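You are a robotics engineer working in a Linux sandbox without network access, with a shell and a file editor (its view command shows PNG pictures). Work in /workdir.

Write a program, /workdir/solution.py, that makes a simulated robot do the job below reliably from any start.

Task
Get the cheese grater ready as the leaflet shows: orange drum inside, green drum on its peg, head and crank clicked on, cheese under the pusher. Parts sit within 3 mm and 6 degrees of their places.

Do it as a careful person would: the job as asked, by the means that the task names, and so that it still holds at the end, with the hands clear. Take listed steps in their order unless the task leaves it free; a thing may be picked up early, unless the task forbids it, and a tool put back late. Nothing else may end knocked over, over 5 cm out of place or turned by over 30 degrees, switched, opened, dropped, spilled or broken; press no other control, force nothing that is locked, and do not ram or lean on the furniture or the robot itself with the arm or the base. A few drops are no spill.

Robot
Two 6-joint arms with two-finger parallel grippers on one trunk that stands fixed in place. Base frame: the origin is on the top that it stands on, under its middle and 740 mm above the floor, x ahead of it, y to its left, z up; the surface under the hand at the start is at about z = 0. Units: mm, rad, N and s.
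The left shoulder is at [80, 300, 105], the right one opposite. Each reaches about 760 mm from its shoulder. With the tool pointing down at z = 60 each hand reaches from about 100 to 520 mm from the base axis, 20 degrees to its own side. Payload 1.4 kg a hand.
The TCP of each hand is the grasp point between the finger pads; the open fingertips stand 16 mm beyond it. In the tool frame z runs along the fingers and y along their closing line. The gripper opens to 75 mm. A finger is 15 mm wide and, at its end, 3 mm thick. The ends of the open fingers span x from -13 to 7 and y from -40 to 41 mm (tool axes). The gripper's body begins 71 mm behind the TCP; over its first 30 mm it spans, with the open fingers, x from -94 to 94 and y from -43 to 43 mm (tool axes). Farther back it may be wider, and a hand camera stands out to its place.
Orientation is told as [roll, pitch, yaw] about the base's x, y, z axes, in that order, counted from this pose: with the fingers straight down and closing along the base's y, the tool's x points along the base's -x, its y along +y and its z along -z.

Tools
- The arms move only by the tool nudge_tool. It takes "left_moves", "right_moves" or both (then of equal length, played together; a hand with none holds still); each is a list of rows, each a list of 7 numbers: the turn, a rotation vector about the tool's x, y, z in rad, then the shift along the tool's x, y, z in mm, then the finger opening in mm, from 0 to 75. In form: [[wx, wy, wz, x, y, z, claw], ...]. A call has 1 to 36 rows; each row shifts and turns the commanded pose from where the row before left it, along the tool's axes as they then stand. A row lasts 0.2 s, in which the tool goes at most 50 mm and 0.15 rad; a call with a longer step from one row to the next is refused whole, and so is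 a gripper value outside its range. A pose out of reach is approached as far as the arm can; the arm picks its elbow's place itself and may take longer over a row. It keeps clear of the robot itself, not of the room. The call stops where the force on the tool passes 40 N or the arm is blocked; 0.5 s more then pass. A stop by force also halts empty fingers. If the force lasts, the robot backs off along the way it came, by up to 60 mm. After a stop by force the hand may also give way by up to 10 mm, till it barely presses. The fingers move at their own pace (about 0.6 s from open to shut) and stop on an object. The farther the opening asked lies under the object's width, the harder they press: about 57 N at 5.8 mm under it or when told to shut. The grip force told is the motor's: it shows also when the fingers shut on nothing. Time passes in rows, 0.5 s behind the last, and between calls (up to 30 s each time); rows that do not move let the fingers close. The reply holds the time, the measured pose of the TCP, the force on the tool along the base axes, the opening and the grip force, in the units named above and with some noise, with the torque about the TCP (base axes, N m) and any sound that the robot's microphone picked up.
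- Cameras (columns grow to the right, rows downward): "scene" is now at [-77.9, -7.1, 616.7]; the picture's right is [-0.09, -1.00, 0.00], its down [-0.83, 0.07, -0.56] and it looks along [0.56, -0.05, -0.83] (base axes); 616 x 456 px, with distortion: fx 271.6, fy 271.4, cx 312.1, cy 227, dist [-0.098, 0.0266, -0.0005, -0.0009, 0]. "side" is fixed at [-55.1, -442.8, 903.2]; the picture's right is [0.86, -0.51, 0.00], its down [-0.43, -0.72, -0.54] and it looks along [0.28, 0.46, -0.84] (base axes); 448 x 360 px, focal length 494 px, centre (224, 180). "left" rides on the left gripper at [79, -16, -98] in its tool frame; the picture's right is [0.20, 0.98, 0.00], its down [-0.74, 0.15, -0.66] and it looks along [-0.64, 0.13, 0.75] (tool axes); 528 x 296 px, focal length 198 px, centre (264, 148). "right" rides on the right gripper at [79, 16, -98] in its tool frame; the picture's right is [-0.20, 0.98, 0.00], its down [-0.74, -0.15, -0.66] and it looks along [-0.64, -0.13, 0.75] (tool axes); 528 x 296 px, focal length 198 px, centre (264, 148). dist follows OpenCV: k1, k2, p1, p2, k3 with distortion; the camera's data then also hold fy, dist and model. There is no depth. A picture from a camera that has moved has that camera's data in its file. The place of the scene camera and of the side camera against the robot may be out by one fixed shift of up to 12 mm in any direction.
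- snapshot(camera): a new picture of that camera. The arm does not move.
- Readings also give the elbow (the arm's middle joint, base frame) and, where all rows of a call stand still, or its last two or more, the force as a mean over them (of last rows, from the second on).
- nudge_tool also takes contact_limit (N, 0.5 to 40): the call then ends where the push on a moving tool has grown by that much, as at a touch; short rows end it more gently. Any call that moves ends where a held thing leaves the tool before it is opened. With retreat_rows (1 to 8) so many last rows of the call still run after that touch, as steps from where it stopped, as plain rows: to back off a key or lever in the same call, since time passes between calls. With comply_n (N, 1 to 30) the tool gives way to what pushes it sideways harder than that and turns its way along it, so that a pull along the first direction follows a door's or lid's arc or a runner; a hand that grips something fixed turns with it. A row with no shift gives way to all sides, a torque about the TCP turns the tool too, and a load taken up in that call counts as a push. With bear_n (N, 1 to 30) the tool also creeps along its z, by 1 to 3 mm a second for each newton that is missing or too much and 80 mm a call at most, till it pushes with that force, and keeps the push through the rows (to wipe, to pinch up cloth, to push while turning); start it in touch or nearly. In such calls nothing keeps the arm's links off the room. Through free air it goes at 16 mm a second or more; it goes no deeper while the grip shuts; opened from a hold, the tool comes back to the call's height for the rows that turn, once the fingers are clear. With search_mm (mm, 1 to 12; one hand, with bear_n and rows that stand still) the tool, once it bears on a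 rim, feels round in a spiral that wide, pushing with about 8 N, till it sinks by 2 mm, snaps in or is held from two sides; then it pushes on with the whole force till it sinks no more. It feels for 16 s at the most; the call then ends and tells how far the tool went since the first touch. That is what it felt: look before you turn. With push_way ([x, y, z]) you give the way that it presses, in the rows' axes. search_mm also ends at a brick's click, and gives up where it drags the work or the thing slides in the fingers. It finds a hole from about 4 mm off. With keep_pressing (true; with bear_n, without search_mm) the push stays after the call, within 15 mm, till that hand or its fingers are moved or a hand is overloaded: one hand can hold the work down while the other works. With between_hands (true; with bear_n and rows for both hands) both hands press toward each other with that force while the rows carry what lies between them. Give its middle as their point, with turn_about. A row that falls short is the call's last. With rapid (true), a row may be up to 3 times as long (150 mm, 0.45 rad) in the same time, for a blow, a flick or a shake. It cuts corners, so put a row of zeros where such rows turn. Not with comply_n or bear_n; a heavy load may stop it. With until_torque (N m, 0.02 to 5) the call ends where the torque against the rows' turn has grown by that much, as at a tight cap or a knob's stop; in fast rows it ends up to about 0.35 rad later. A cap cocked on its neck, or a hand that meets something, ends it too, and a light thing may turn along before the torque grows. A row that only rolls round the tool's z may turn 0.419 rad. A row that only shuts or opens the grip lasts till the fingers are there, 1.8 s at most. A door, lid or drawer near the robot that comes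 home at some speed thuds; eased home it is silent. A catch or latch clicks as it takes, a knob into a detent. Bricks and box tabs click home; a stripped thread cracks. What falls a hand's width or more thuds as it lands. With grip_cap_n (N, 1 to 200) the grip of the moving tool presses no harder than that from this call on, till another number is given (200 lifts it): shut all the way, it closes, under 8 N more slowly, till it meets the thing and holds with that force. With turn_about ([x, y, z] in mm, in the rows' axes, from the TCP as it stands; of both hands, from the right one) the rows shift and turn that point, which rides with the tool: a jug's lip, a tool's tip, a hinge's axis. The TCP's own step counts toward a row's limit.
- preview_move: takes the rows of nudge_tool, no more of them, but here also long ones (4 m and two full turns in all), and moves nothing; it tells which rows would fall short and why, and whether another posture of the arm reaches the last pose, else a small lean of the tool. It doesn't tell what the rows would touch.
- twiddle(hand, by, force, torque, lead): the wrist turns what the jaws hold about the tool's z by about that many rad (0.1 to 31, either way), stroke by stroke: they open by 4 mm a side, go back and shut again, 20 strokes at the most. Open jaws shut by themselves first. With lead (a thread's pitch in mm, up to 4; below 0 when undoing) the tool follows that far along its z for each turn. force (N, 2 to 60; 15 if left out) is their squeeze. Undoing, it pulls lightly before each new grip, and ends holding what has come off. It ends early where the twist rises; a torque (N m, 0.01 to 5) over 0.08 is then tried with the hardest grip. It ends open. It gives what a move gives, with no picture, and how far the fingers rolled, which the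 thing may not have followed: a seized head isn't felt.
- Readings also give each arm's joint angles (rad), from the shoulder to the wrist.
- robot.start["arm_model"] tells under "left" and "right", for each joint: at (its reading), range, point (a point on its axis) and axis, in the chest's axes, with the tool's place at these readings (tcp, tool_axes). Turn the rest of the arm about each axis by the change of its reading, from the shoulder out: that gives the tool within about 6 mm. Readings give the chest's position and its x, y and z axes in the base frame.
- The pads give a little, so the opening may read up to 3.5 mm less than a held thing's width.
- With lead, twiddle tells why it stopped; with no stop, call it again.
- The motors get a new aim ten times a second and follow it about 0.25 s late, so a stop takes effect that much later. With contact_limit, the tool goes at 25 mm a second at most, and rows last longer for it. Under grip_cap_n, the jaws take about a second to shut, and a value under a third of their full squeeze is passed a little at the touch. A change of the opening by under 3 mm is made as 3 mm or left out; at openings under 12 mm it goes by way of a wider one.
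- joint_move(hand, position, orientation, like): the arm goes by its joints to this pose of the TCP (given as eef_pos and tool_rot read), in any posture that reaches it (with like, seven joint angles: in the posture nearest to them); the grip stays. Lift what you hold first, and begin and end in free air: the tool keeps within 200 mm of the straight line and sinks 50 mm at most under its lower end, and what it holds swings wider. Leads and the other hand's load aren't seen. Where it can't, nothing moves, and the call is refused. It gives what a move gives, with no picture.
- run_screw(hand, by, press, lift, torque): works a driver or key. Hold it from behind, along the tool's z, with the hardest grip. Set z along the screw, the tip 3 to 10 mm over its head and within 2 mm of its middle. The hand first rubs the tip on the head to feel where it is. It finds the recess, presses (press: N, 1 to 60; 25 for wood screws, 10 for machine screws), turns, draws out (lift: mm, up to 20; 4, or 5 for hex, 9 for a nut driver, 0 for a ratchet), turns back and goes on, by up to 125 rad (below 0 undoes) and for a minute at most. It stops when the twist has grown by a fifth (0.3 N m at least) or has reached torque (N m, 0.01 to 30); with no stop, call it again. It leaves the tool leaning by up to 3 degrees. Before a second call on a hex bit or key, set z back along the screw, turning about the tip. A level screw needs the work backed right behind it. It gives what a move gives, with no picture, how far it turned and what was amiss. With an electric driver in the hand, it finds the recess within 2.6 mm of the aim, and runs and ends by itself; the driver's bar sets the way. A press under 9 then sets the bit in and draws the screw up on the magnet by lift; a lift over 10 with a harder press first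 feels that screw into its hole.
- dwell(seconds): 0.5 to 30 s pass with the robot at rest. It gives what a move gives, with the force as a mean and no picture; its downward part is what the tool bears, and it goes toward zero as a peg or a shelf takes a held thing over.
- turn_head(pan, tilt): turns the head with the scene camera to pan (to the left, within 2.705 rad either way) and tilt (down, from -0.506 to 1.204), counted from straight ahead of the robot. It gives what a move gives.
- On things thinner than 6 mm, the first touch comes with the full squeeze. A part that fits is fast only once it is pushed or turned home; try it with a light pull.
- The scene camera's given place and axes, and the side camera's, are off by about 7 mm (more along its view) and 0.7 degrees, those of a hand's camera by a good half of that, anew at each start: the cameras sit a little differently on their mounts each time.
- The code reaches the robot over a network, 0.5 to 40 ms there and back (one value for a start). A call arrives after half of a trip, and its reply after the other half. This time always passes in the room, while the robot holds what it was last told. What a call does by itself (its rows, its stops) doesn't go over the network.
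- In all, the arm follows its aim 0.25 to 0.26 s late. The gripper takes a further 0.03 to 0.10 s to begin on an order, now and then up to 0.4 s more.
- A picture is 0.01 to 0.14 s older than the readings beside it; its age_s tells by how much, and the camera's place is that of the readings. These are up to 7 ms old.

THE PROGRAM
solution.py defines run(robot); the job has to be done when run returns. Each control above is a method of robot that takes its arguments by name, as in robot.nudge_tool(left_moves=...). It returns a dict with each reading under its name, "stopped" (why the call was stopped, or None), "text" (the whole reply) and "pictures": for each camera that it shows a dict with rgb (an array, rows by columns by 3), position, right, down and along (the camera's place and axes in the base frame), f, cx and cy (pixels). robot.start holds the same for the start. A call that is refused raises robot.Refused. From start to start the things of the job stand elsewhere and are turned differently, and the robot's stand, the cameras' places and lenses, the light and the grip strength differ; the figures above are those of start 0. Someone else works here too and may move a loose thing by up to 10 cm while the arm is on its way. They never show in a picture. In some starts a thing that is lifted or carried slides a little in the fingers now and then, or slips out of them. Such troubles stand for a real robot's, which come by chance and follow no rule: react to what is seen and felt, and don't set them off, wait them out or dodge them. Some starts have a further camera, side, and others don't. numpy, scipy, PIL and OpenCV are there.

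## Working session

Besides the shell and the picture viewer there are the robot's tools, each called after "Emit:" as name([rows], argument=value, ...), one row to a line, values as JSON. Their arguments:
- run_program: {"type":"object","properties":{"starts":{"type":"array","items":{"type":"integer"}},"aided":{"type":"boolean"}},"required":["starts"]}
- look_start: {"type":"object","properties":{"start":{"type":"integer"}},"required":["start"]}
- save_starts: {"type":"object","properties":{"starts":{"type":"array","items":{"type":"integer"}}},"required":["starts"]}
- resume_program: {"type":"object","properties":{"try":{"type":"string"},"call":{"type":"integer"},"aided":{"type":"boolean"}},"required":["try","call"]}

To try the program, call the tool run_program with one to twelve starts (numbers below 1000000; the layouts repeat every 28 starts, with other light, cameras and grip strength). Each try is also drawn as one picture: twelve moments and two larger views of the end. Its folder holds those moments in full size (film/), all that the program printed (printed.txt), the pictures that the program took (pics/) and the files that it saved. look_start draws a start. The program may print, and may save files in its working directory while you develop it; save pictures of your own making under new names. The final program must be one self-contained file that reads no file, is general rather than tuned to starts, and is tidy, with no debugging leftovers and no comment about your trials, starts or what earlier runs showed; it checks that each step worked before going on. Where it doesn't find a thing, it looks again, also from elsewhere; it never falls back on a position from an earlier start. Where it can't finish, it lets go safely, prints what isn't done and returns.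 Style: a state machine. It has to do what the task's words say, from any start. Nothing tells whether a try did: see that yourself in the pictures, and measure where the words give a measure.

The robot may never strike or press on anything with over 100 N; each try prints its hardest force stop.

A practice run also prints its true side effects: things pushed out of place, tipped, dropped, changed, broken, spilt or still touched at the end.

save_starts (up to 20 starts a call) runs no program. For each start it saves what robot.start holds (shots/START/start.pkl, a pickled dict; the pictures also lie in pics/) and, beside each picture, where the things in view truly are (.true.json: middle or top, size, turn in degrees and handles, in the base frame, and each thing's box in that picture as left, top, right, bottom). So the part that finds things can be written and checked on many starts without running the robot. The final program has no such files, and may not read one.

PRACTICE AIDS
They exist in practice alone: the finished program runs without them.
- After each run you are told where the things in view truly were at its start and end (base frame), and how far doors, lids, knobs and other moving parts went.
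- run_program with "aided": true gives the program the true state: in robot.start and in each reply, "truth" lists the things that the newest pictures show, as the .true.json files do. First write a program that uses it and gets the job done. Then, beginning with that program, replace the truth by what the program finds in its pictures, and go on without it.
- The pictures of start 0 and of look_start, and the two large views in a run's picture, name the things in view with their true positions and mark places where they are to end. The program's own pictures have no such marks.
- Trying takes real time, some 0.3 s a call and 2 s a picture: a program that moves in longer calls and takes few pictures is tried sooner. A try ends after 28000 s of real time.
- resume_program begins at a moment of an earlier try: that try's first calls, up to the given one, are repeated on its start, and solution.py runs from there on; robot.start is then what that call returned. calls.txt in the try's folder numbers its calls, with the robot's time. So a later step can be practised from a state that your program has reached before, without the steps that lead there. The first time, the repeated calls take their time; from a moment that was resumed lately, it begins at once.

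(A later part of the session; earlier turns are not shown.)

View /workdir/dev/v.png

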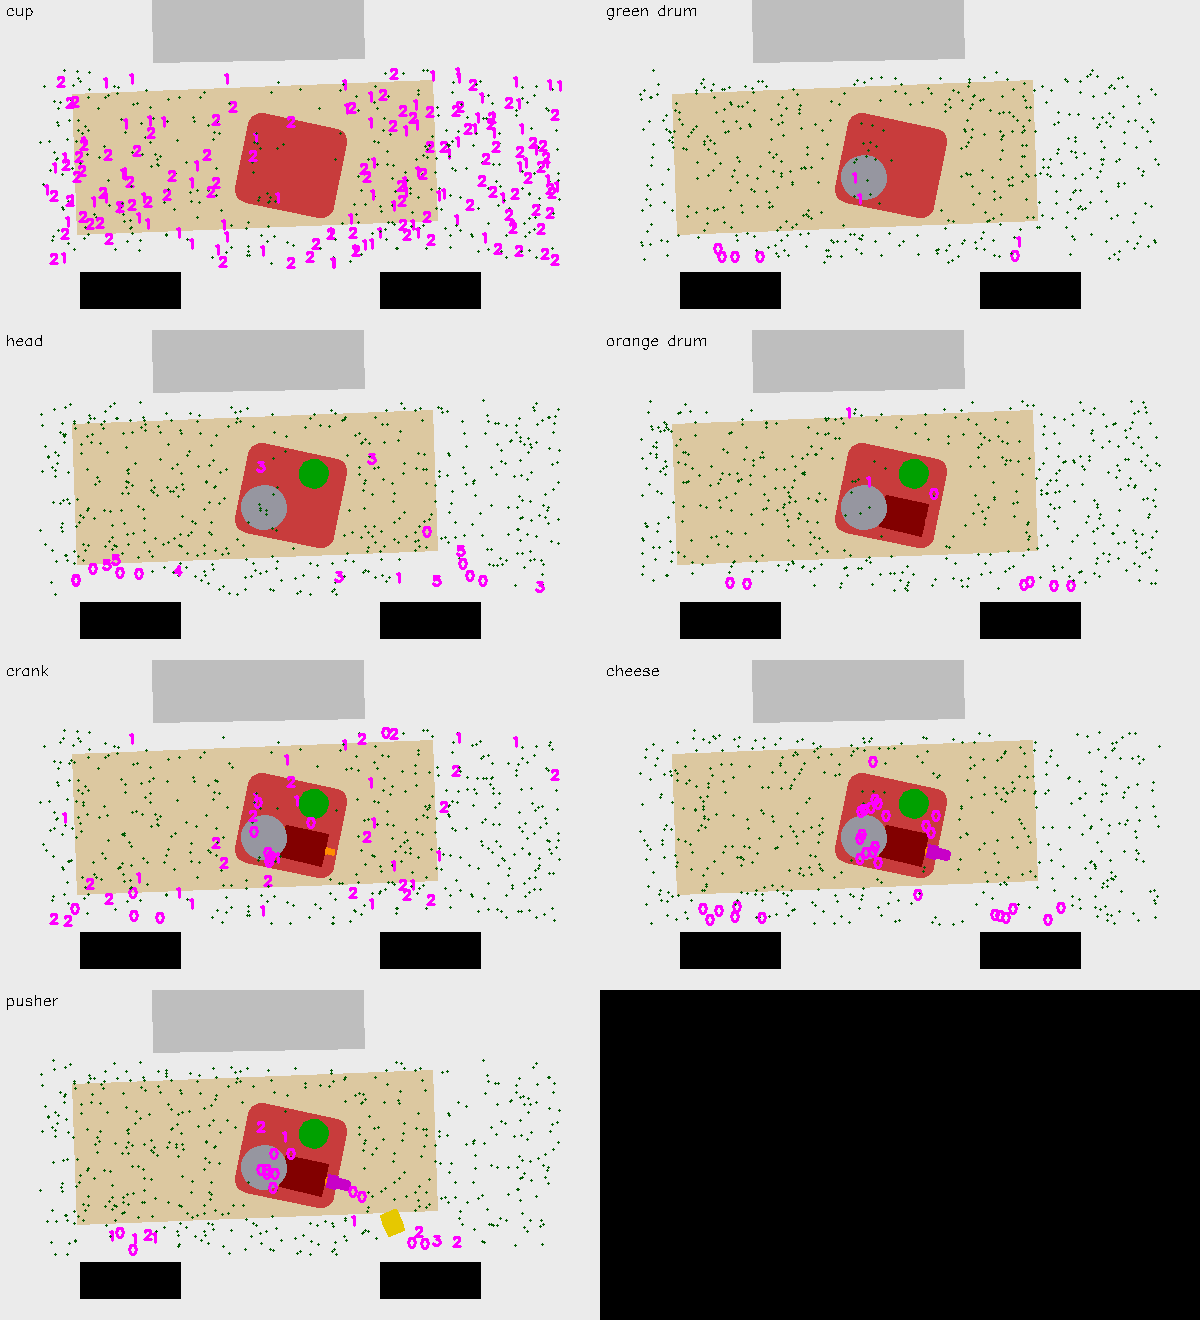

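```bash
cd /workdir; wc -l p/*; cat p/00_head* p/10_geometry* p/20_shapes*
```

```text
    20 p/00_head.py
   176 p/10_geometry.py
   363 p/20_shapes.py
   121 p/30_body.py
   100 p/40_pictures.py
   262 p/45_world.py
   144 p/50_finding.py
   150 p/60_space.py
   249 p/65_plans.py
   297 p/70_skills.py
   147 p/80_job.py
     2 p/90_run.py
  2031 total
"""Sets up the rotary cheese grater with two arms.

The parts' shapes are fitted to the camera pictures, together with the arms' own errors. A planner picks hands, grips and
paths, and a state machine works through the leaflet's steps, looking at the result of each before it goes on.
Units are mm, rad and N; a pose is a 4 x 4 matrix.
"""

import math
from collections import namedtuple
from contextlib import suppress
from copy import copy, deepcopy
from functools import lru_cache
from itertools import islice

import cv2
import numpy as np
from scipy import ndimage
from scipy.sparse.csgraph import dijkstra
from scipy.spatial.transform import Rotation

# ---------------------------------------------------------------- geometry

X, Y, Z = np.eye(3)
SAME = np.eye(4)
DEG = math.pi / 180


def norm(v):
    return np.sqrt(np.einsum("...i,...i", v, v))


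def cross(a, b):
    a, b = np.asarray(a), np.asarray(b)
    return a.take((1, 2, 0), -1) * b.take((2, 0, 1), -1) - a.take((2, 0, 1), -1) * b.take((1, 2, 0), -1)


def unit(v):
    v = np.asarray(v, float)
    return v / (norm(v)[..., None] + 1e-12)


def shift(*offset):
    offset = np.asarray(offset if len(offset) == 3 else offset[0], float)
    T = np.tile(SAME, offset.shape[:-1] + (1, 1))
    T[..., :3, 3] = offset
    return T


def turn(axis, angle):
    """Turn (or array of turns) about the x, y or z axis."""
    i = ("xyz".index(axis) + 1) % 3
    j = (i + 1) % 3
    T = np.tile(SAME, np.shape(angle) + (1, 1))
    T[..., i, i] = T[..., j, j] = np.cos(angle)
    T[..., j, i] = np.sin(angle)
    T[..., i, j] = -T[..., j, i]
    return T


def all_round(n):
    return turn("z", np.arange(n) * 2 * math.pi / n)


def inv(T):
    return np.linalg.inv(T)


def apply(T, points):
    """Points (3 or n x 3) taken through a pose or through each of an array of poses."""
    points = np.asarray(points, float)
    if points.ndim == 1:
        return T[..., :3, :3] @ points + T[..., :3, 3]
    return points @ np.swapaxes(T[..., :3, :3], -1, -2) + T[..., None, :3, 3]


def from_step(step):
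    """Pose of a rotation vector and a shift."""
    T = shift(step[3:])
    T[:3, :3] = cv2.Rodrigues(np.array(step[:3], float))[0]
    return T


def to_step(T):
    return np.concatenate([Rotation.from_matrix(T[..., :3, :3]).as_rotvec(), T[..., :3, 3]], axis=-1)


def aligning(a, b):
    """The least turn that takes direction a to direction b."""
    return from_step([*(unit(cross(a, b)) * angle_between(a, b)), 0, 0, 0])


def angle_between(a, b):
    return np.arctan2(norm(cross(a, b)), np.sum(np.multiply(a, b), axis=-1))


def about(point, T):
    return shift(point) @ T @ shift(-np.asarray(point))


def twists(T):
    """Rows: how space moves (spin, speed at the origin) for unit turns about and shifts along the axes of T."""
    rows = np.zeros((6, 6))
    rows[:3, :3] = rows[3:, 3:] = T[:3, :3].T
    rows[:3, 3:] = cross(T[:3, 3], T[:3, :3].T)
    return rows


def spread(angle, distance):
    return np.repeat([angle, distance], 3).astype(float)


def heading(T):
    return math.atan2(T[1, 0], T[0, 0])


def wrap(angle):
    return (angle + math.pi) % (2 * math.pi) - math.pi


def grid(*axes):
    return np.stack(np.meshgrid(*axes, indexing="ij"), axis=-1).reshape(-1, len(axes)).astype(float)


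# ---------------------------------------------------------------- arm kinematics

HANDS = ("left", "right")
OTHER = {"left": "right", "right": "left"}
SIDE = {"left": 1.0, "right": -1.0}
BASE = {hand: shift(60, 300 * side, 0) for hand, side in SIDE.items()}
TOOL_DOWN = turn("y", math.pi)
SHOULDER, UPPER_ARM, FOREARM, WRIST_LINK, WRIST_TO_TCP = (20, 0, 105), 264, (245, 0, 60), 74, (44, 0, 166.3)
JOINT_AXES = (2, 1, 1, 1, 0, 2)
JOINT_LOW = np.array([-2.583, -1.535, 0.42, -1.535, -1.44, -2.059])
JOINT_HIGH = np.array([2.583, 2.059, 3.054, 1.535, 1.44, 2.059])


def joints_from_reading(hand, angles):
    s = SIDE[hand]
    return np.array([-s * angles[0], angles[1], angles[3], angles[4], s * (angles[5] - math.pi / 2), s * angles[6]])


def link_frames(hand, q):
    """Frames of turret, upper arm, forearm, wrist link, wrist housing and tool."""
    turret = BASE[hand] @ turn("z", q[..., 0])
    upper = turret @ shift(SHOULDER) @ turn("y", q[..., 1])
    fore = upper @ shift(0, 0, UPPER_ARM) @ turn("y", q[..., 2] - math.pi / 2)
    link = fore @ shift(FOREARM) @ turn("y", q[..., 3] - math.pi / 2)
    housing = link @ shift(0, 0, -WRIST_LINK) @ turn("x", q[..., 4])
    tool = housing @ turn("z", q[..., 5]) @ (TOOL_DOWN @ shift(WRIST_TO_TCP))
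    return turret, upper, fore, link, housing, tool


def forward(hand, q):
    return link_frames(hand, q)[-1]


def joint_twists(hand, q):
    frames = link_frames(hand, q)
    return np.array([twists(frames[min(j, 4)])[axis] for j, axis in enumerate(JOINT_AXES)])


def joint_torques(hand, q, force, point):
    """What a force at a point does at each joint, in N m."""
    return joint_twists(hand, q) @ np.r_[cross(point, force), force] / 1000


def joint_room(q):
    return np.minimum(q - JOINT_LOW, JOINT_HIGH - q).min(axis=-1)


def inverse(hand, T):
    """Joint angles for tool poses; joint_room of them is negative where a pose is out of reach."""
    wrist = apply(T, -np.array(WRIST_TO_TCP)) - BASE[hand][:3, 3]
    yaw = np.arctan2(wrist[..., 1], wrist[..., 0])
    M = turn("z", -yaw) @ T @ TOOL_DOWN
    pitch, roll = np.arctan2(M[..., 0, 2], M[..., 2, 2]), np.arctan2(M[..., 1, 0], M[..., 1, 1])
    lean = np.arcsin(np.clip(-M[..., 1, 2], -1, 1))
    out = np.hypot(wrist[..., 0], wrist[..., 1]) - SHOULDER[0] + WRIST_LINK * np.sin(pitch)
    up = wrist[..., 2] - SHOULDER[2] + WRIST_LINK * np.cos(pitch)
    fore = norm(FOREARM)
    bend = np.arccos(np.clip((out ** 2 + up ** 2 - UPPER_ARM ** 2 - fore ** 2) / (2 * UPPER_ARM * fore), -1, 1))
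    shoulder = np.arctan2(out, up) - np.arctan2(fore * np.sin(bend), UPPER_ARM + fore * np.cos(bend))
    elbow = bend + math.atan2(FOREARM[2], FOREARM[0])
    return np.stack([yaw, shoulder, elbow, wrap(pitch + math.pi - shoulder - elbow), lean, roll], axis=-1)


def own_weight_torques(hand, q):
    masses = ((1, 1.2, (0, 0, 130)), (2, 1.0, (120, 0, 50)), (3, 0.45, (0, 0, -50)), (4, 0.4, (0, 0, 0)),
              (5, 0.7, (-35, 0, -95)))
    frames, axes, total = link_frames(hand, q), joint_twists(hand, q), np.zeros(6)
    for link, kg, centre in masses:
        weight = -9.81 * kg * Z
        total[:link + 1] += axes[:link + 1] @ np.r_[cross(apply(frames[link], centre), weight), weight] / 1000
    return total


# ---------------------------------------------------------------- shapes

RED, GREEN, ORANGE, YELLOW, WHITE, GREY, WOOD, BEECH, PAPER, BLACK = range(10)


def circle(radius, z, n=32):
    return apply(all_round(n), (radius, 0, z))


def rectangle(length, width, z, corner=0.0):
    arc = np.linspace(0, 1, 6 if corner else 1)
    return np.array([(sx * (length / 2 - corner) + corner * math.cos(a), sy * (width / 2 - corner) + corner * math.sin(a), z)
                     for k, (sx, sy) in enumerate(((1, 1), (-1, 1), (-1, -1), (1, -1))) for a in (k + arc) * math.pi / 2])


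def lathe(profile, colour, T=SAME, n=32):
    return [apply(T, circle(r, z, n)) for r, z in profile], colour


def stack(profile, colour, T=SAME, corner=0.0):
    return [apply(T, rectangle(a, b, z, corner)) for a, b, z in profile], colour


def block(length, width, low, high, radius, colour):
    """A box with rounded edges."""
    insets, rises = np.array([2, 0.6, 0]) * radius, np.array([0, 0.3, 1]) * radius
    profile = zip(np.r_[insets, insets[::-1]], np.r_[low + rises, high - rises[::-1]])
    return stack([(length - inset, width - inset, z) for inset, z in profile], colour, corner=radius)


class Mesh:
    """Solids, each lofted through a list of rings, with the edges that can show in a picture."""

    def __init__(self, *lofts):
        vertices, faces, colours = [], [], []
        for rings, colour in lofts:
            n, first, looped = len(rings[0]), len(vertices), np.allclose(rings[0], rings[-1])
            bands = colour if isinstance(colour, list) else [colour] * (len(rings) - 1)
            count = len(rings) - looped
            vertices += list(np.concatenate(rings[:count]))
            for k, band in enumerate(bands):
                low, high = first + k * n, first + (k + 1) % count * n
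                for i in range(n):
                    j = (i + 1) % n
                    faces += [(low + i, low + j, high + j), (low + i, high + j, high + i)]
                    colours += [band, band]
            last = len(vertices) - n
            for i in range(1, 1 if looped else n - 1):
                faces += [(first, first + i + 1, first + i), (last, last + i, last + i + 1)]
                colours += [bands[0], bands[-1]]
        self.vertices, self.faces, self.colours = np.array(vertices), np.array(faces), np.array(colours)
        self.corners = self.vertices[self.faces]
        spans = cross(self.corners[:, 1] - self.corners[:, 0], self.corners[:, 2] - self.corners[:, 0])
        self.areas, self.normals = norm(spans) / 2, unit(spans)
        self.offsets = (self.normals * self.corners[:, 0]).sum(1)
        owner = {(f[i], f[(i + 1) % 3]): k for k, f in enumerate(faces) for i in range(3)}
        edges = np.array([(a, b, k, owner[b, a]) for (a, b), k in owner.items() if a < b])
        bend = (self.normals[edges[:, 2]] * self.normals[edges[:, 3]]).sum(1)
        painted = self.colours[edges[:, 2]] != self.colours[edges[:, 3]]
        keep = (bend < 0.999) | painted
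        self.edges, self.sharp = edges[keep], ((bend < 0.5) | painted)[keep]
        self.half = np.ptp(self.vertices, axis=0) / 2
        self.centre = self.vertices.min(0) + self.half
        self.radius = norm(self.vertices - self.centre).max()

    def facing(self, eye):
        return self.normals @ eye > self.offsets

    def edge_samples(self, eye, spacing):
        """Points along the outlines and creases seen from eye, their directions and faces, and which are outline."""
        front = self.facing(eye)
        f0, f1 = front[self.edges[:, 2]], front[self.edges[:, 3]]
        use = (f0 != f1) | (f0 & self.sharp)
        edges = np.where(f0[use, None], self.edges[use], self.edges[use][:, [1, 0, 3, 2]])
        a, b = self.vertices[edges[:, 0]], self.vertices[edges[:, 1]]
        arcs = angle_between(a - eye, b - eye) + 1e-9
        ends = np.cumsum(arcs)
        marks = np.arange(spacing / 2, arcs.sum() - 1e-6, spacing)
        k = np.searchsorted(ends, marks)
        points = b[k] + (a - b)[k] * ((ends[k] - marks) / arcs[k])[:, None]
        return points, unit(b - a)[k], edges[k, 2], (f0 != f1)[use][k]

    def surface_samples(self, n):
        """Points spread evenly over the surface, and their faces."""
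        faces = np.searchsorted(np.cumsum(self.areas), (np.arange(n) + 0.5) / n * self.areas.sum())
        shares = np.random.default_rng(0).dirichlet(np.ones(3), n)
        return (self.corners[faces] * shares[:, :, None]).sum(1), faces

    def hides(self, eye, points):
        """Which points lie behind the mesh as seen from eye."""
        rays, middle = points - eye, self.centre - eye
        near = (norm(cross(unit(rays), middle)) < self.radius) & (norm(rays) > norm(middle) - self.radius)
        if near.any():
            a, b, c = np.swapaxes(self.corners[self.facing(eye)] - eye, 0, 1)
            planes = np.stack([cross(b, c), cross(c, a), cross(a, b)])
            shares = np.float32(planes / ((planes[0] * a).sum(1)[:, None] - 1e-9)) @ np.float32(rays[near].T)
            near[near] = ((shares.min(0) > 0) & (shares.sum(0) > 1 + 1.2 / norm(rays[near]))).any(0)
        return near


class Prism:
    """Obstacle: an upright rounded rectangle that may taper or be hollow."""

    def __init__(self, length, width, low, high, T=SAME, corner=0.0, taper=0.0, wall=0.0):
        self.pose = T @ shift(0, 0, (low + high) / 2)
        self.half = np.array([length / 2 - corner, width / 2 - corner, (high - low) / 2])
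        self.corner, self.taper, self.wall = corner, taper, wall

    def distance(self, T, points):
        x, y, z = apply(inv(T @ self.pose), points).T
        side = self.beyond(abs(x) - self.half[0], abs(y) - self.half[1]) - self.corner
        side -= self.taper * np.clip(z, -self.half[2], self.half[2])
        if self.wall:
            side = abs(side + self.wall / 2) - self.wall / 2
        return self.beyond(side, abs(z) - self.half[2])

    @staticmethod
    def beyond(a, b):
        return np.where((a > 0) & (b > 0), np.sqrt(a * a + b * b), np.maximum(a, b))


def cylinder(radius, low, high, T=SAME, **more):
    return Prism(2 * radius, 2 * radius, low, high, T, radius, **more)


# ---------------------------------------------------------------- the robot's own shape

OPEN = 75.0
CAMERA = {hand: shift(78.66, -16.29 * s, -97.9 - 0.5 * s) @ turn("z", (90 - 11.71 * s) * DEG) @ turn("x", -41.05 * DEG)
          for hand, s in SIDE.items()}
# A finger's sections along the tool's z: z, least x, most x, thickness, set-back of its inner face.
FINGER = np.array([(-73, -90.5, 6, 18.4, 5), (-61, -90.5, 6, 18.4, 5), (-55, -67.8, 6.8, 21.1, 2.8), (-40, -49, 8.2, 15.2, 1.4),
                   (-20, -33.1, 8, 7.4, 0.6), (0, -14.2, 7.5, 4.4, -0.7), (16, -2.8, 4.7, 3, 0.2)])


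@lru_cache(maxsize=64)
def gripper_mesh(opening):
    fingers = [([rectangle(b - a, t, z) + ((a + b) / 2, s * ((opening + t) / 2 + back), 0) for z, a, b, t, back in FINGER], BLACK)
               for s in (1, -1)]
    return Mesh(*fingers, stack([(92, 86, -92), (92, 86, -70)], BLACK, shift(-44, 0, 0)),
                lathe([(33, -195), (33, -92)], BLACK, shift(-44, 0, 0), 12))


def ball_row(a, b, n):
    return np.linspace(a, b, n)


def finger_balls():
    balls = []
    for z, n in ((14, 2), (7, 3), (-1, 3), (-11, 3), (-22, 4), (-35, 4), (-49, 4), (-66, 5)):
        low, high, thick, back = (np.interp(z, FINGER[:, 0], FINGER[:, k]) for k in range(1, 5))
        r = thick / 2
        balls += [(x, back + r, z, r + (14 - z) / 25) for x in np.linspace(low + r, high - r, n)]
    return np.array(balls)


FINGER_BALLS = finger_balls()
PALM_BALLS = np.vstack([np.c_[grid((-78, -44, -10), (-30, 0, 30), (-85,)), np.full(9, 19)],
                        ball_row((-44, 0, -120, 38), (-44, 0, -180, 38), 3)])
ARM_BALLS = {1: np.vstack([(0, -12, 5, 42), (0, 12, 5, 42), ball_row((0, 0, 60, 42), (0, 0, 200, 42), 4), (0, 0, 258, 52)]),
             2: np.vstack([ball_row((70, 0, 60, 38), (240, 0, 60, 42), 5), (15, 0, 52, 52)]),
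             3: np.array([(40, 0, -38, 38), (66, 0, -70, 44)], float)}
TRUNK_BALLS = np.vstack([(0, 0, 20, 66), (0, 0, 60, 62), ball_row((-8, 0, 110, 32), (-170, 0, 560, 32), 12),
                         *[(60, 300 * s, z, 48) for s in (1, -1) for z in (15, 55)]])
ARM_FOOT = Prism(88, 218, 0, 65)


def hand_balls(hand, opening):
    """Balls (x, y, z, radius) that cover the gripper and its camera, in the tool's frame, for one or many openings."""
    camera = ball_row((0, 0, -128, 18), (*apply(CAMERA[hand], (0, 0, -10)), 21), 4)
    balls = np.vstack([FINGER_BALLS, FINGER_BALLS * (1, -1, 1, 1), PALM_BALLS, camera])
    sides = np.repeat([0.5, -0.5, 0], [len(FINGER_BALLS), len(FINGER_BALLS), len(PALM_BALLS) + len(camera)])
    return balls + np.multiply.outer(opening, np.outer(sides, (0, 1, 0, 0)))


def robot_balls(hand, q, in_tool):
    """Centres and radii of the balls that cover an arm; those of the upper arm come first, those in the tool last."""
    frames = link_frames(hand, q)
    groups = {**ARM_BALLS, 5: in_tool}
    return (np.concatenate([apply(frames[link], balls[..., :3]) for link, balls in groups.items()], axis=-2),
            np.concatenate([balls[(0,) * (balls.ndim - 2)][:, 3] for balls in groups.values()]))


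# ---------------------------------------------------------------- the grater's parts

Grip = namedtuple("Grip", "pose width opening cost")


def grips(point, closing, width, tilts, way=-Z, pad=6.0, gap=11.0, cost=0.0):
    """Tool poses that pinch a part at a point: coming along `way`, tilted about the closing line, either way round."""
    found = []
    for y in (unit(closing), -unit(closing)):
        T = shift(point)
        T[:3, :3] = np.column_stack([unit(cross(y, way)), y, cross(unit(cross(y, way)), y)])
        found += [Grip(T @ turn("y", tilt * DEG) @ shift(0, 0, -pad), width, min(OPEN, width + 2 * gap),
                       cost + 0.4 * min(1, (tilt / 90) ** 2)) for tilt in tilts]
    return found


class Shape:
    """A part as cameras and planner know it: its twins (turns that leave it the same), rests and grips."""

    def __init__(self, mesh, prisms, twins=SAME[None], rests=(SAME,), holds=(), weight=0.0, solid=None, squeeze=200):
        self.mesh, self.solid, self.prisms, self.twins, self.weight = mesh, solid or mesh, prisms, twins, weight
        self.squeeze = squeeze
        self.round = len(twins) > 4 and np.allclose(twins[:, 2, 2], 1)
        self.rests = [self.laid(R) for R in rests]
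        self.points = self.spread(np.vstack([mesh.vertices, mesh.surface_samples(300)[0]]), 48)
        self.grips = []
        for grip in filter(self.fits, holds):
            if all(abs(twins @ grip.pose - other.pose).max((1, 2)).min() > 0.01 for other in self.grips):
                self.grips.append(grip)

    def laid(self, R):
        """The part turned by R, its middle over the origin and its lowest point on z = 0."""
        return shift(*-apply(R, self.mesh.centre)[:2], -apply(R, self.mesh.vertices)[:, 2].min()) @ R

    def spread(self, points, n):
        chosen, gaps = [], norm(points - self.mesh.centre)
        for _ in range(n):
            chosen.append(points[gaps.argmax()])
            gaps = np.minimum(gaps, norm(points - chosen[-1]))
        return np.array(chosen)

    def fits(self, grip):
        balls = hand_balls("left", grip.opening)
        return (self.distance(SAME, apply(grip.pose, balls[:, :3])) - balls[:, 3]).min() > 3

    def distance(self, T, points):
        return np.min([prism.distance(T, points) for prism in self.prisms], axis=0)

    def twin_near(self, T, other):
        """Of the poses that look the same as T, the one nearest to another pose."""
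        if self.round:
            D = inv(T) @ other
            return T @ turn("z", math.atan2(D[1, 0] - D[0, 1], D[0, 0] + D[1, 1]))
        twins = T @ self.twins
        return twins[(twins[:, :3, :3] * other[:3, :3]).sum((1, 2)).argmax()]

    def mismatch(self, T, other):
        """How far the middle is off and by what angle the part is turned."""
        return (norm(apply(T, self.mesh.centre) - apply(other, self.mesh.centre)),
                norm(to_step(inv(self.twin_near(T, other)) @ other)[:3]))


BOARD_TOP, PLATE_TOP, POST_TOP, HOPPER_TOP = 12.0, 17.5, 85.4, 141.0
POST, PEG, RING = shift(40.1, -35.3, 0), shift(35.2, 53.1, 0), shift(-48.3, -35.4, 0)
HOPPER, BARREL = shift(7.2, 0, 0), shift(0, 0, 59.2) @ turn("y", math.pi / 2)


def stand_shape():
    mesh = Mesh(stack([(200, 180, 0), (200, 180, PLATE_TOP - 2), (196, 176, PLATE_TOP)], RED, corner=25),
                lathe([(29.6, PLATE_TOP + 0.05), (24.1, POST_TOP)], RED, POST),
                stack([(29.5, 17.6, POST_TOP + 0.05), (29.5, 17.6, 108)], WHITE, POST),
                lathe([(22.5, PLATE_TOP + 0.05), (22.5, 32.5), (18.5, 40.5)], WHITE, PEG))
    prisms = [Prism(200, 180, 0, PLATE_TOP + 2, corner=25), cylinder(27.5, 0, POST_TOP, POST, taper=-0.081),
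              Prism(30, 18, POST_TOP, 108, POST), cylinder(22.5, 0, 40.5, PEG)]
    holds = [grip for off in np.arange(-75, 91, 15) * DEG
             for grip in grips(apply(POST, 72 * Z), apply(turn("z", off), POST[:3, 3]), 51, [0], gap=12, cost=12 * math.sin(off) ** 2)]
    return Shape(mesh, prisms, holds=holds, weight=13.0)


def head_shape():
    def saddle(length, width, z=None, side=1):
        ys = np.linspace(-width / 2, width / 2, 7)
        return np.array([(7.2 + s * length / 2, s * y, 59.2 + side * math.sqrt(31.8 ** 2 - y * y) if z is None else z)
                         for s in (1, -1) for y in ys])

    hopper = [saddle(51.1, 44.9), saddle(51.1, 44.9, HOPPER_TOP), saddle(46.1, 39.9, HOPPER_TOP), saddle(46.1, 39.9)]
    foot = [saddle(44, 33.7, 0), saddle(44, 33.7, side=-1), saddle(31, 19, side=-1), saddle(31, 19, 0)]
    barrel = [(8.3, 43), (8.3, 38), (27.9, 38), (27.9, -40), (30, -43), (32, -43), (32, 43), (8.3, 43)]
    mesh = Mesh((hopper + hopper[:1], RED), (foot + foot[:1], RED), lathe(barrel, RED, BARREL))
    prisms = [Prism(44, 34, 0, 40, HOPPER), cylinder(32, -43, 43, BARREL), Prism(51.1, 44.9, 80, HOPPER_TOP, HOPPER, wall=2.5)]
    tilts = range(-100, 101, 10)
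    holds = grips((7.2, 0, 120), Y, 44.9, tilts, pad=2) + grips((7.2, 0, 120), X, 51.1, tilts, pad=2)
    holds += grips((7.2, 0, 104), Y, 44.9, (-110, -90, -70, 70, 90, 110), cost=1)
    holds += grips((7.2, 0, 14), Y, 33.7, (-150, -130, -110, -90, -70, 70, 90, 110, 130, 150), cost=1)
    holds += [grip for s in (1, -1) for grip in grips((25 * s, 0, 59.2), Y, 64, range(-60, 61, 20), -s * X, cost=2)]
    holds += grips((7.2, 0, 12), X, 44, (-150, -130, -110, 110, 130, 150), cost=1)
    rests = [SAME, turn("y", 90 * DEG), turn("y", -90 * DEG), turn("x", 87 * DEG), turn("x", -87 * DEG), turn("x", math.pi)]
    return Shape(mesh, prisms, rests=rests, holds=holds, weight=1.5)


def drum_shape(colour):
    profile = [(24, 85), (24, 15.5), (24, 0), (29.1, 0), (29.1, 15.5), (27.3, 15.5), (27.3, 89.3), (27.6, 92.3), (25, 95), (7.6, 95),
               (7.6, 105.3)]
    mesh = Mesh(lathe(profile, [GREY] + [colour] * 4 + [GREY] + [colour] * 4),
                lathe([(5.7, 105.35), (5.7, 119.6), (4.3, 121)], WHITE, n=12))
    tilts = range(-100, 101, 10)
    holds = grips((0, 0, 76), Y, 54.4, tilts) + grips((0, 0, 55), Y, 54.4, tilts)
    if colour == ORANGE:
        holds += grips((0, 0, 3), Y, 58, (-65, -58, -52, -45, 45, 52, 58, 65), Z, pad=8, cost=0.3)
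    return Shape(mesh, [cylinder(28.5, 0, 92.6), cylinder(7.8, 92.6, 121)], all_round(24), [SAME, turn("x", 91 * DEG)],
                 holds, weight=0.9)


def cup_shape():
    mesh = Mesh(lathe([(35.8, 0), (44.5, 58), (41.7, 58), (33, 3)], WHITE))
    prisms = [cylinder(40.2, 0, 58, taper=0.15, wall=3), cylinder(36, 0, 3)]
    holds = grips((41.2, 0, 45), (1, 0, -0.15), 4.5, range(-60, 61, 15), gap=13)
    return Shape(mesh, prisms, all_round(24), [SAME, turn("x", 81.4 * DEG), turn("x", math.pi)], holds, weight=0.5,
                 solid=Mesh(lathe([(35.8, 0), (44.5, 58)], WHITE)))


def pusher_shape():
    mesh = Mesh(block(43.2, 37.8, 0.3, 60, 1.5, WHITE), block(52, 46, 51, 64, 3.3, WHITE))
    tilts = range(-100, 101, 10)
    holds = grips((0, 0, 58), Y, 46, tilts, pad=4) + grips((0, 0, 58), X, 52, tilts, pad=4)
    for y, width, way in ((X, 42.8, Y), (Y, 37.8, X), (Z, 64, Y)):
        holds += grips((0, 0, 32), y, width, range(-180, 180, 15), way, gap=7, cost=1)
    rests = [SAME, turn("x", 85.5 * DEG), turn("y", 85 * DEG), turn("x", math.pi)]
    return Shape(mesh, [Prism(43, 38, 0, 53), Prism(52, 46, 53, 64)], all_round(2), rests, holds, weight=0.5)


def crank_shape():
    knob = shift(65.3, 0, 0)
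    mesh = Mesh(lathe([(13, 0), (13, 19.3)], WHITE, n=24), stack([(66, 16.9, 0), (66, 16.9, 6.9)], WHITE, shift(42, 0, 0)),
                lathe([(7.8, 6.95), (10.8, 12), (10.8, 41), (7.8, 46)], RED, knob, 16))
    prisms = [cylinder(13, 0, 19.3), Prism(75, 17, 0, 7, shift(37.5, 0, 0)), cylinder(11, 0, 46, knob)]
    holds = [grip for T in all_round(12)[:6] for grip in grips((0, 0, 11.5), T[:3, 1], 26, range(-48, 49, 12), pad=9)]
    holds += [grip for y in (X, Y) for grip in grips((65.3, 0, 28), y, 21.6, range(-90, 91, 15), pad=9, cost=1.0)]
    return Shape(mesh, prisms, rests=[SAME, turn("x", 90 * DEG), turn("x", -90 * DEG)], holds=holds, weight=0.3)


def cheese_shape():
    twins = np.tile(SAME, (24, 1, 1))
    twins[:, :3, :3] = Rotation.create_group("O").as_matrix()
    return Shape(Mesh(block(36, 36, 0, 36, 2, YELLOW)), [Prism(36, 36, 0, 36)], about((0, 0, 18), twins),
                 holds=grips((0, 0, 31), Y, 36, range(-60, 61, 10), pad=10), weight=0.5, squeeze=3)


def leaflet_shape():
    slope = shift(0, -96, 2) @ turn("x", 60 * DEG) @ shift(0, 156, 0)
    return Shape(Mesh(stack([(422, 313, -3), (422, 313, 0)], PAPER, slope)), [Prism(440, 330, -170, 8, slope)],
                 solid=Mesh(stack([(420, 190, 0), (420, 190, 1)], PAPER)))


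def board_shape():
    rim = [(680, 240, 6), (720, 280, 6), (720, 280, BOARD_TOP), (680, 240, BOARD_TOP), (680, 240, 6)]
    return Shape(Mesh(stack([(720, 280, 0), (720, 280, BOARD_TOP)], BEECH)), [Prism(720, 280, -20, BOARD_TOP)], all_round(2),
                 solid=Mesh(stack(rim, BEECH)))


SHAPES = {"stand": stand_shape(), "green drum": drum_shape(GREEN), "board": board_shape(), "orange drum": drum_shape(ORANGE),
          "head": head_shape(), "cheese": cheese_shape(), "leaflet": leaflet_shape(), "cup": cup_shape(),
          "crank": crank_shape(), "pusher": pusher_shape()}
SCENERY = ("board", "leaflet")

# Where each part belongs, in the leaflet's order: on which part, its pose there, the way out (in that part's axes), its
# own point that goes in first, how far it slides in, from how much farther out it comes straight, how far short of its
# place it is let go, how far short it may be left, the push that seats it, and how well it has to be aimed.
Seat = namedtuple("Seat", "host pose out tip depth lead short near push slack")
SEATS = {"cup": Seat("stand", RING @ shift(0, 0, 18), Z, (0, 0, 0), 8, 25, 0, 3.5, 3, 1.5),
         "green drum": Seat("stand", PEG @ shift(0, 0, 18), Z, (0, 0, 0), 23, 25, 0, 3.5, 6, 1.5),
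         "head": Seat("stand", POST @ shift(0, 0, POST_TOP) @ inv(HOPPER), Z, (7.2, 0, 0), 23, 25, 0, 3, 30, 1.0),
         "orange drum": Seat("head", BARREL @ shift(0, 0, -59), -X, (0, 0, 92.6), 77, 45, 0, 7, 4, 1.5),
         "crank": Seat("head", BARREL @ shift(0, 0, 47.2), X, (0, 0, 0), 16, 25, 0, 3, 28, 1.0),
         "cheese": Seat("head", HOPPER @ shift(-0.6, 0, 84.5), Z, (0, 0, 0), 56.5, 25, 36, 12, 0, 1.2),
         "pusher": Seat("head", HOPPER @ shift(0, 0, 120.5), Z, (0, 0, 0), 20.5, 25, 3, 3.5, 0, 1.0)}
# The parts that click on, each with the part that has to be held against the push.
CLICK_ON = {"head": None, "crank": "orange drum"}
```

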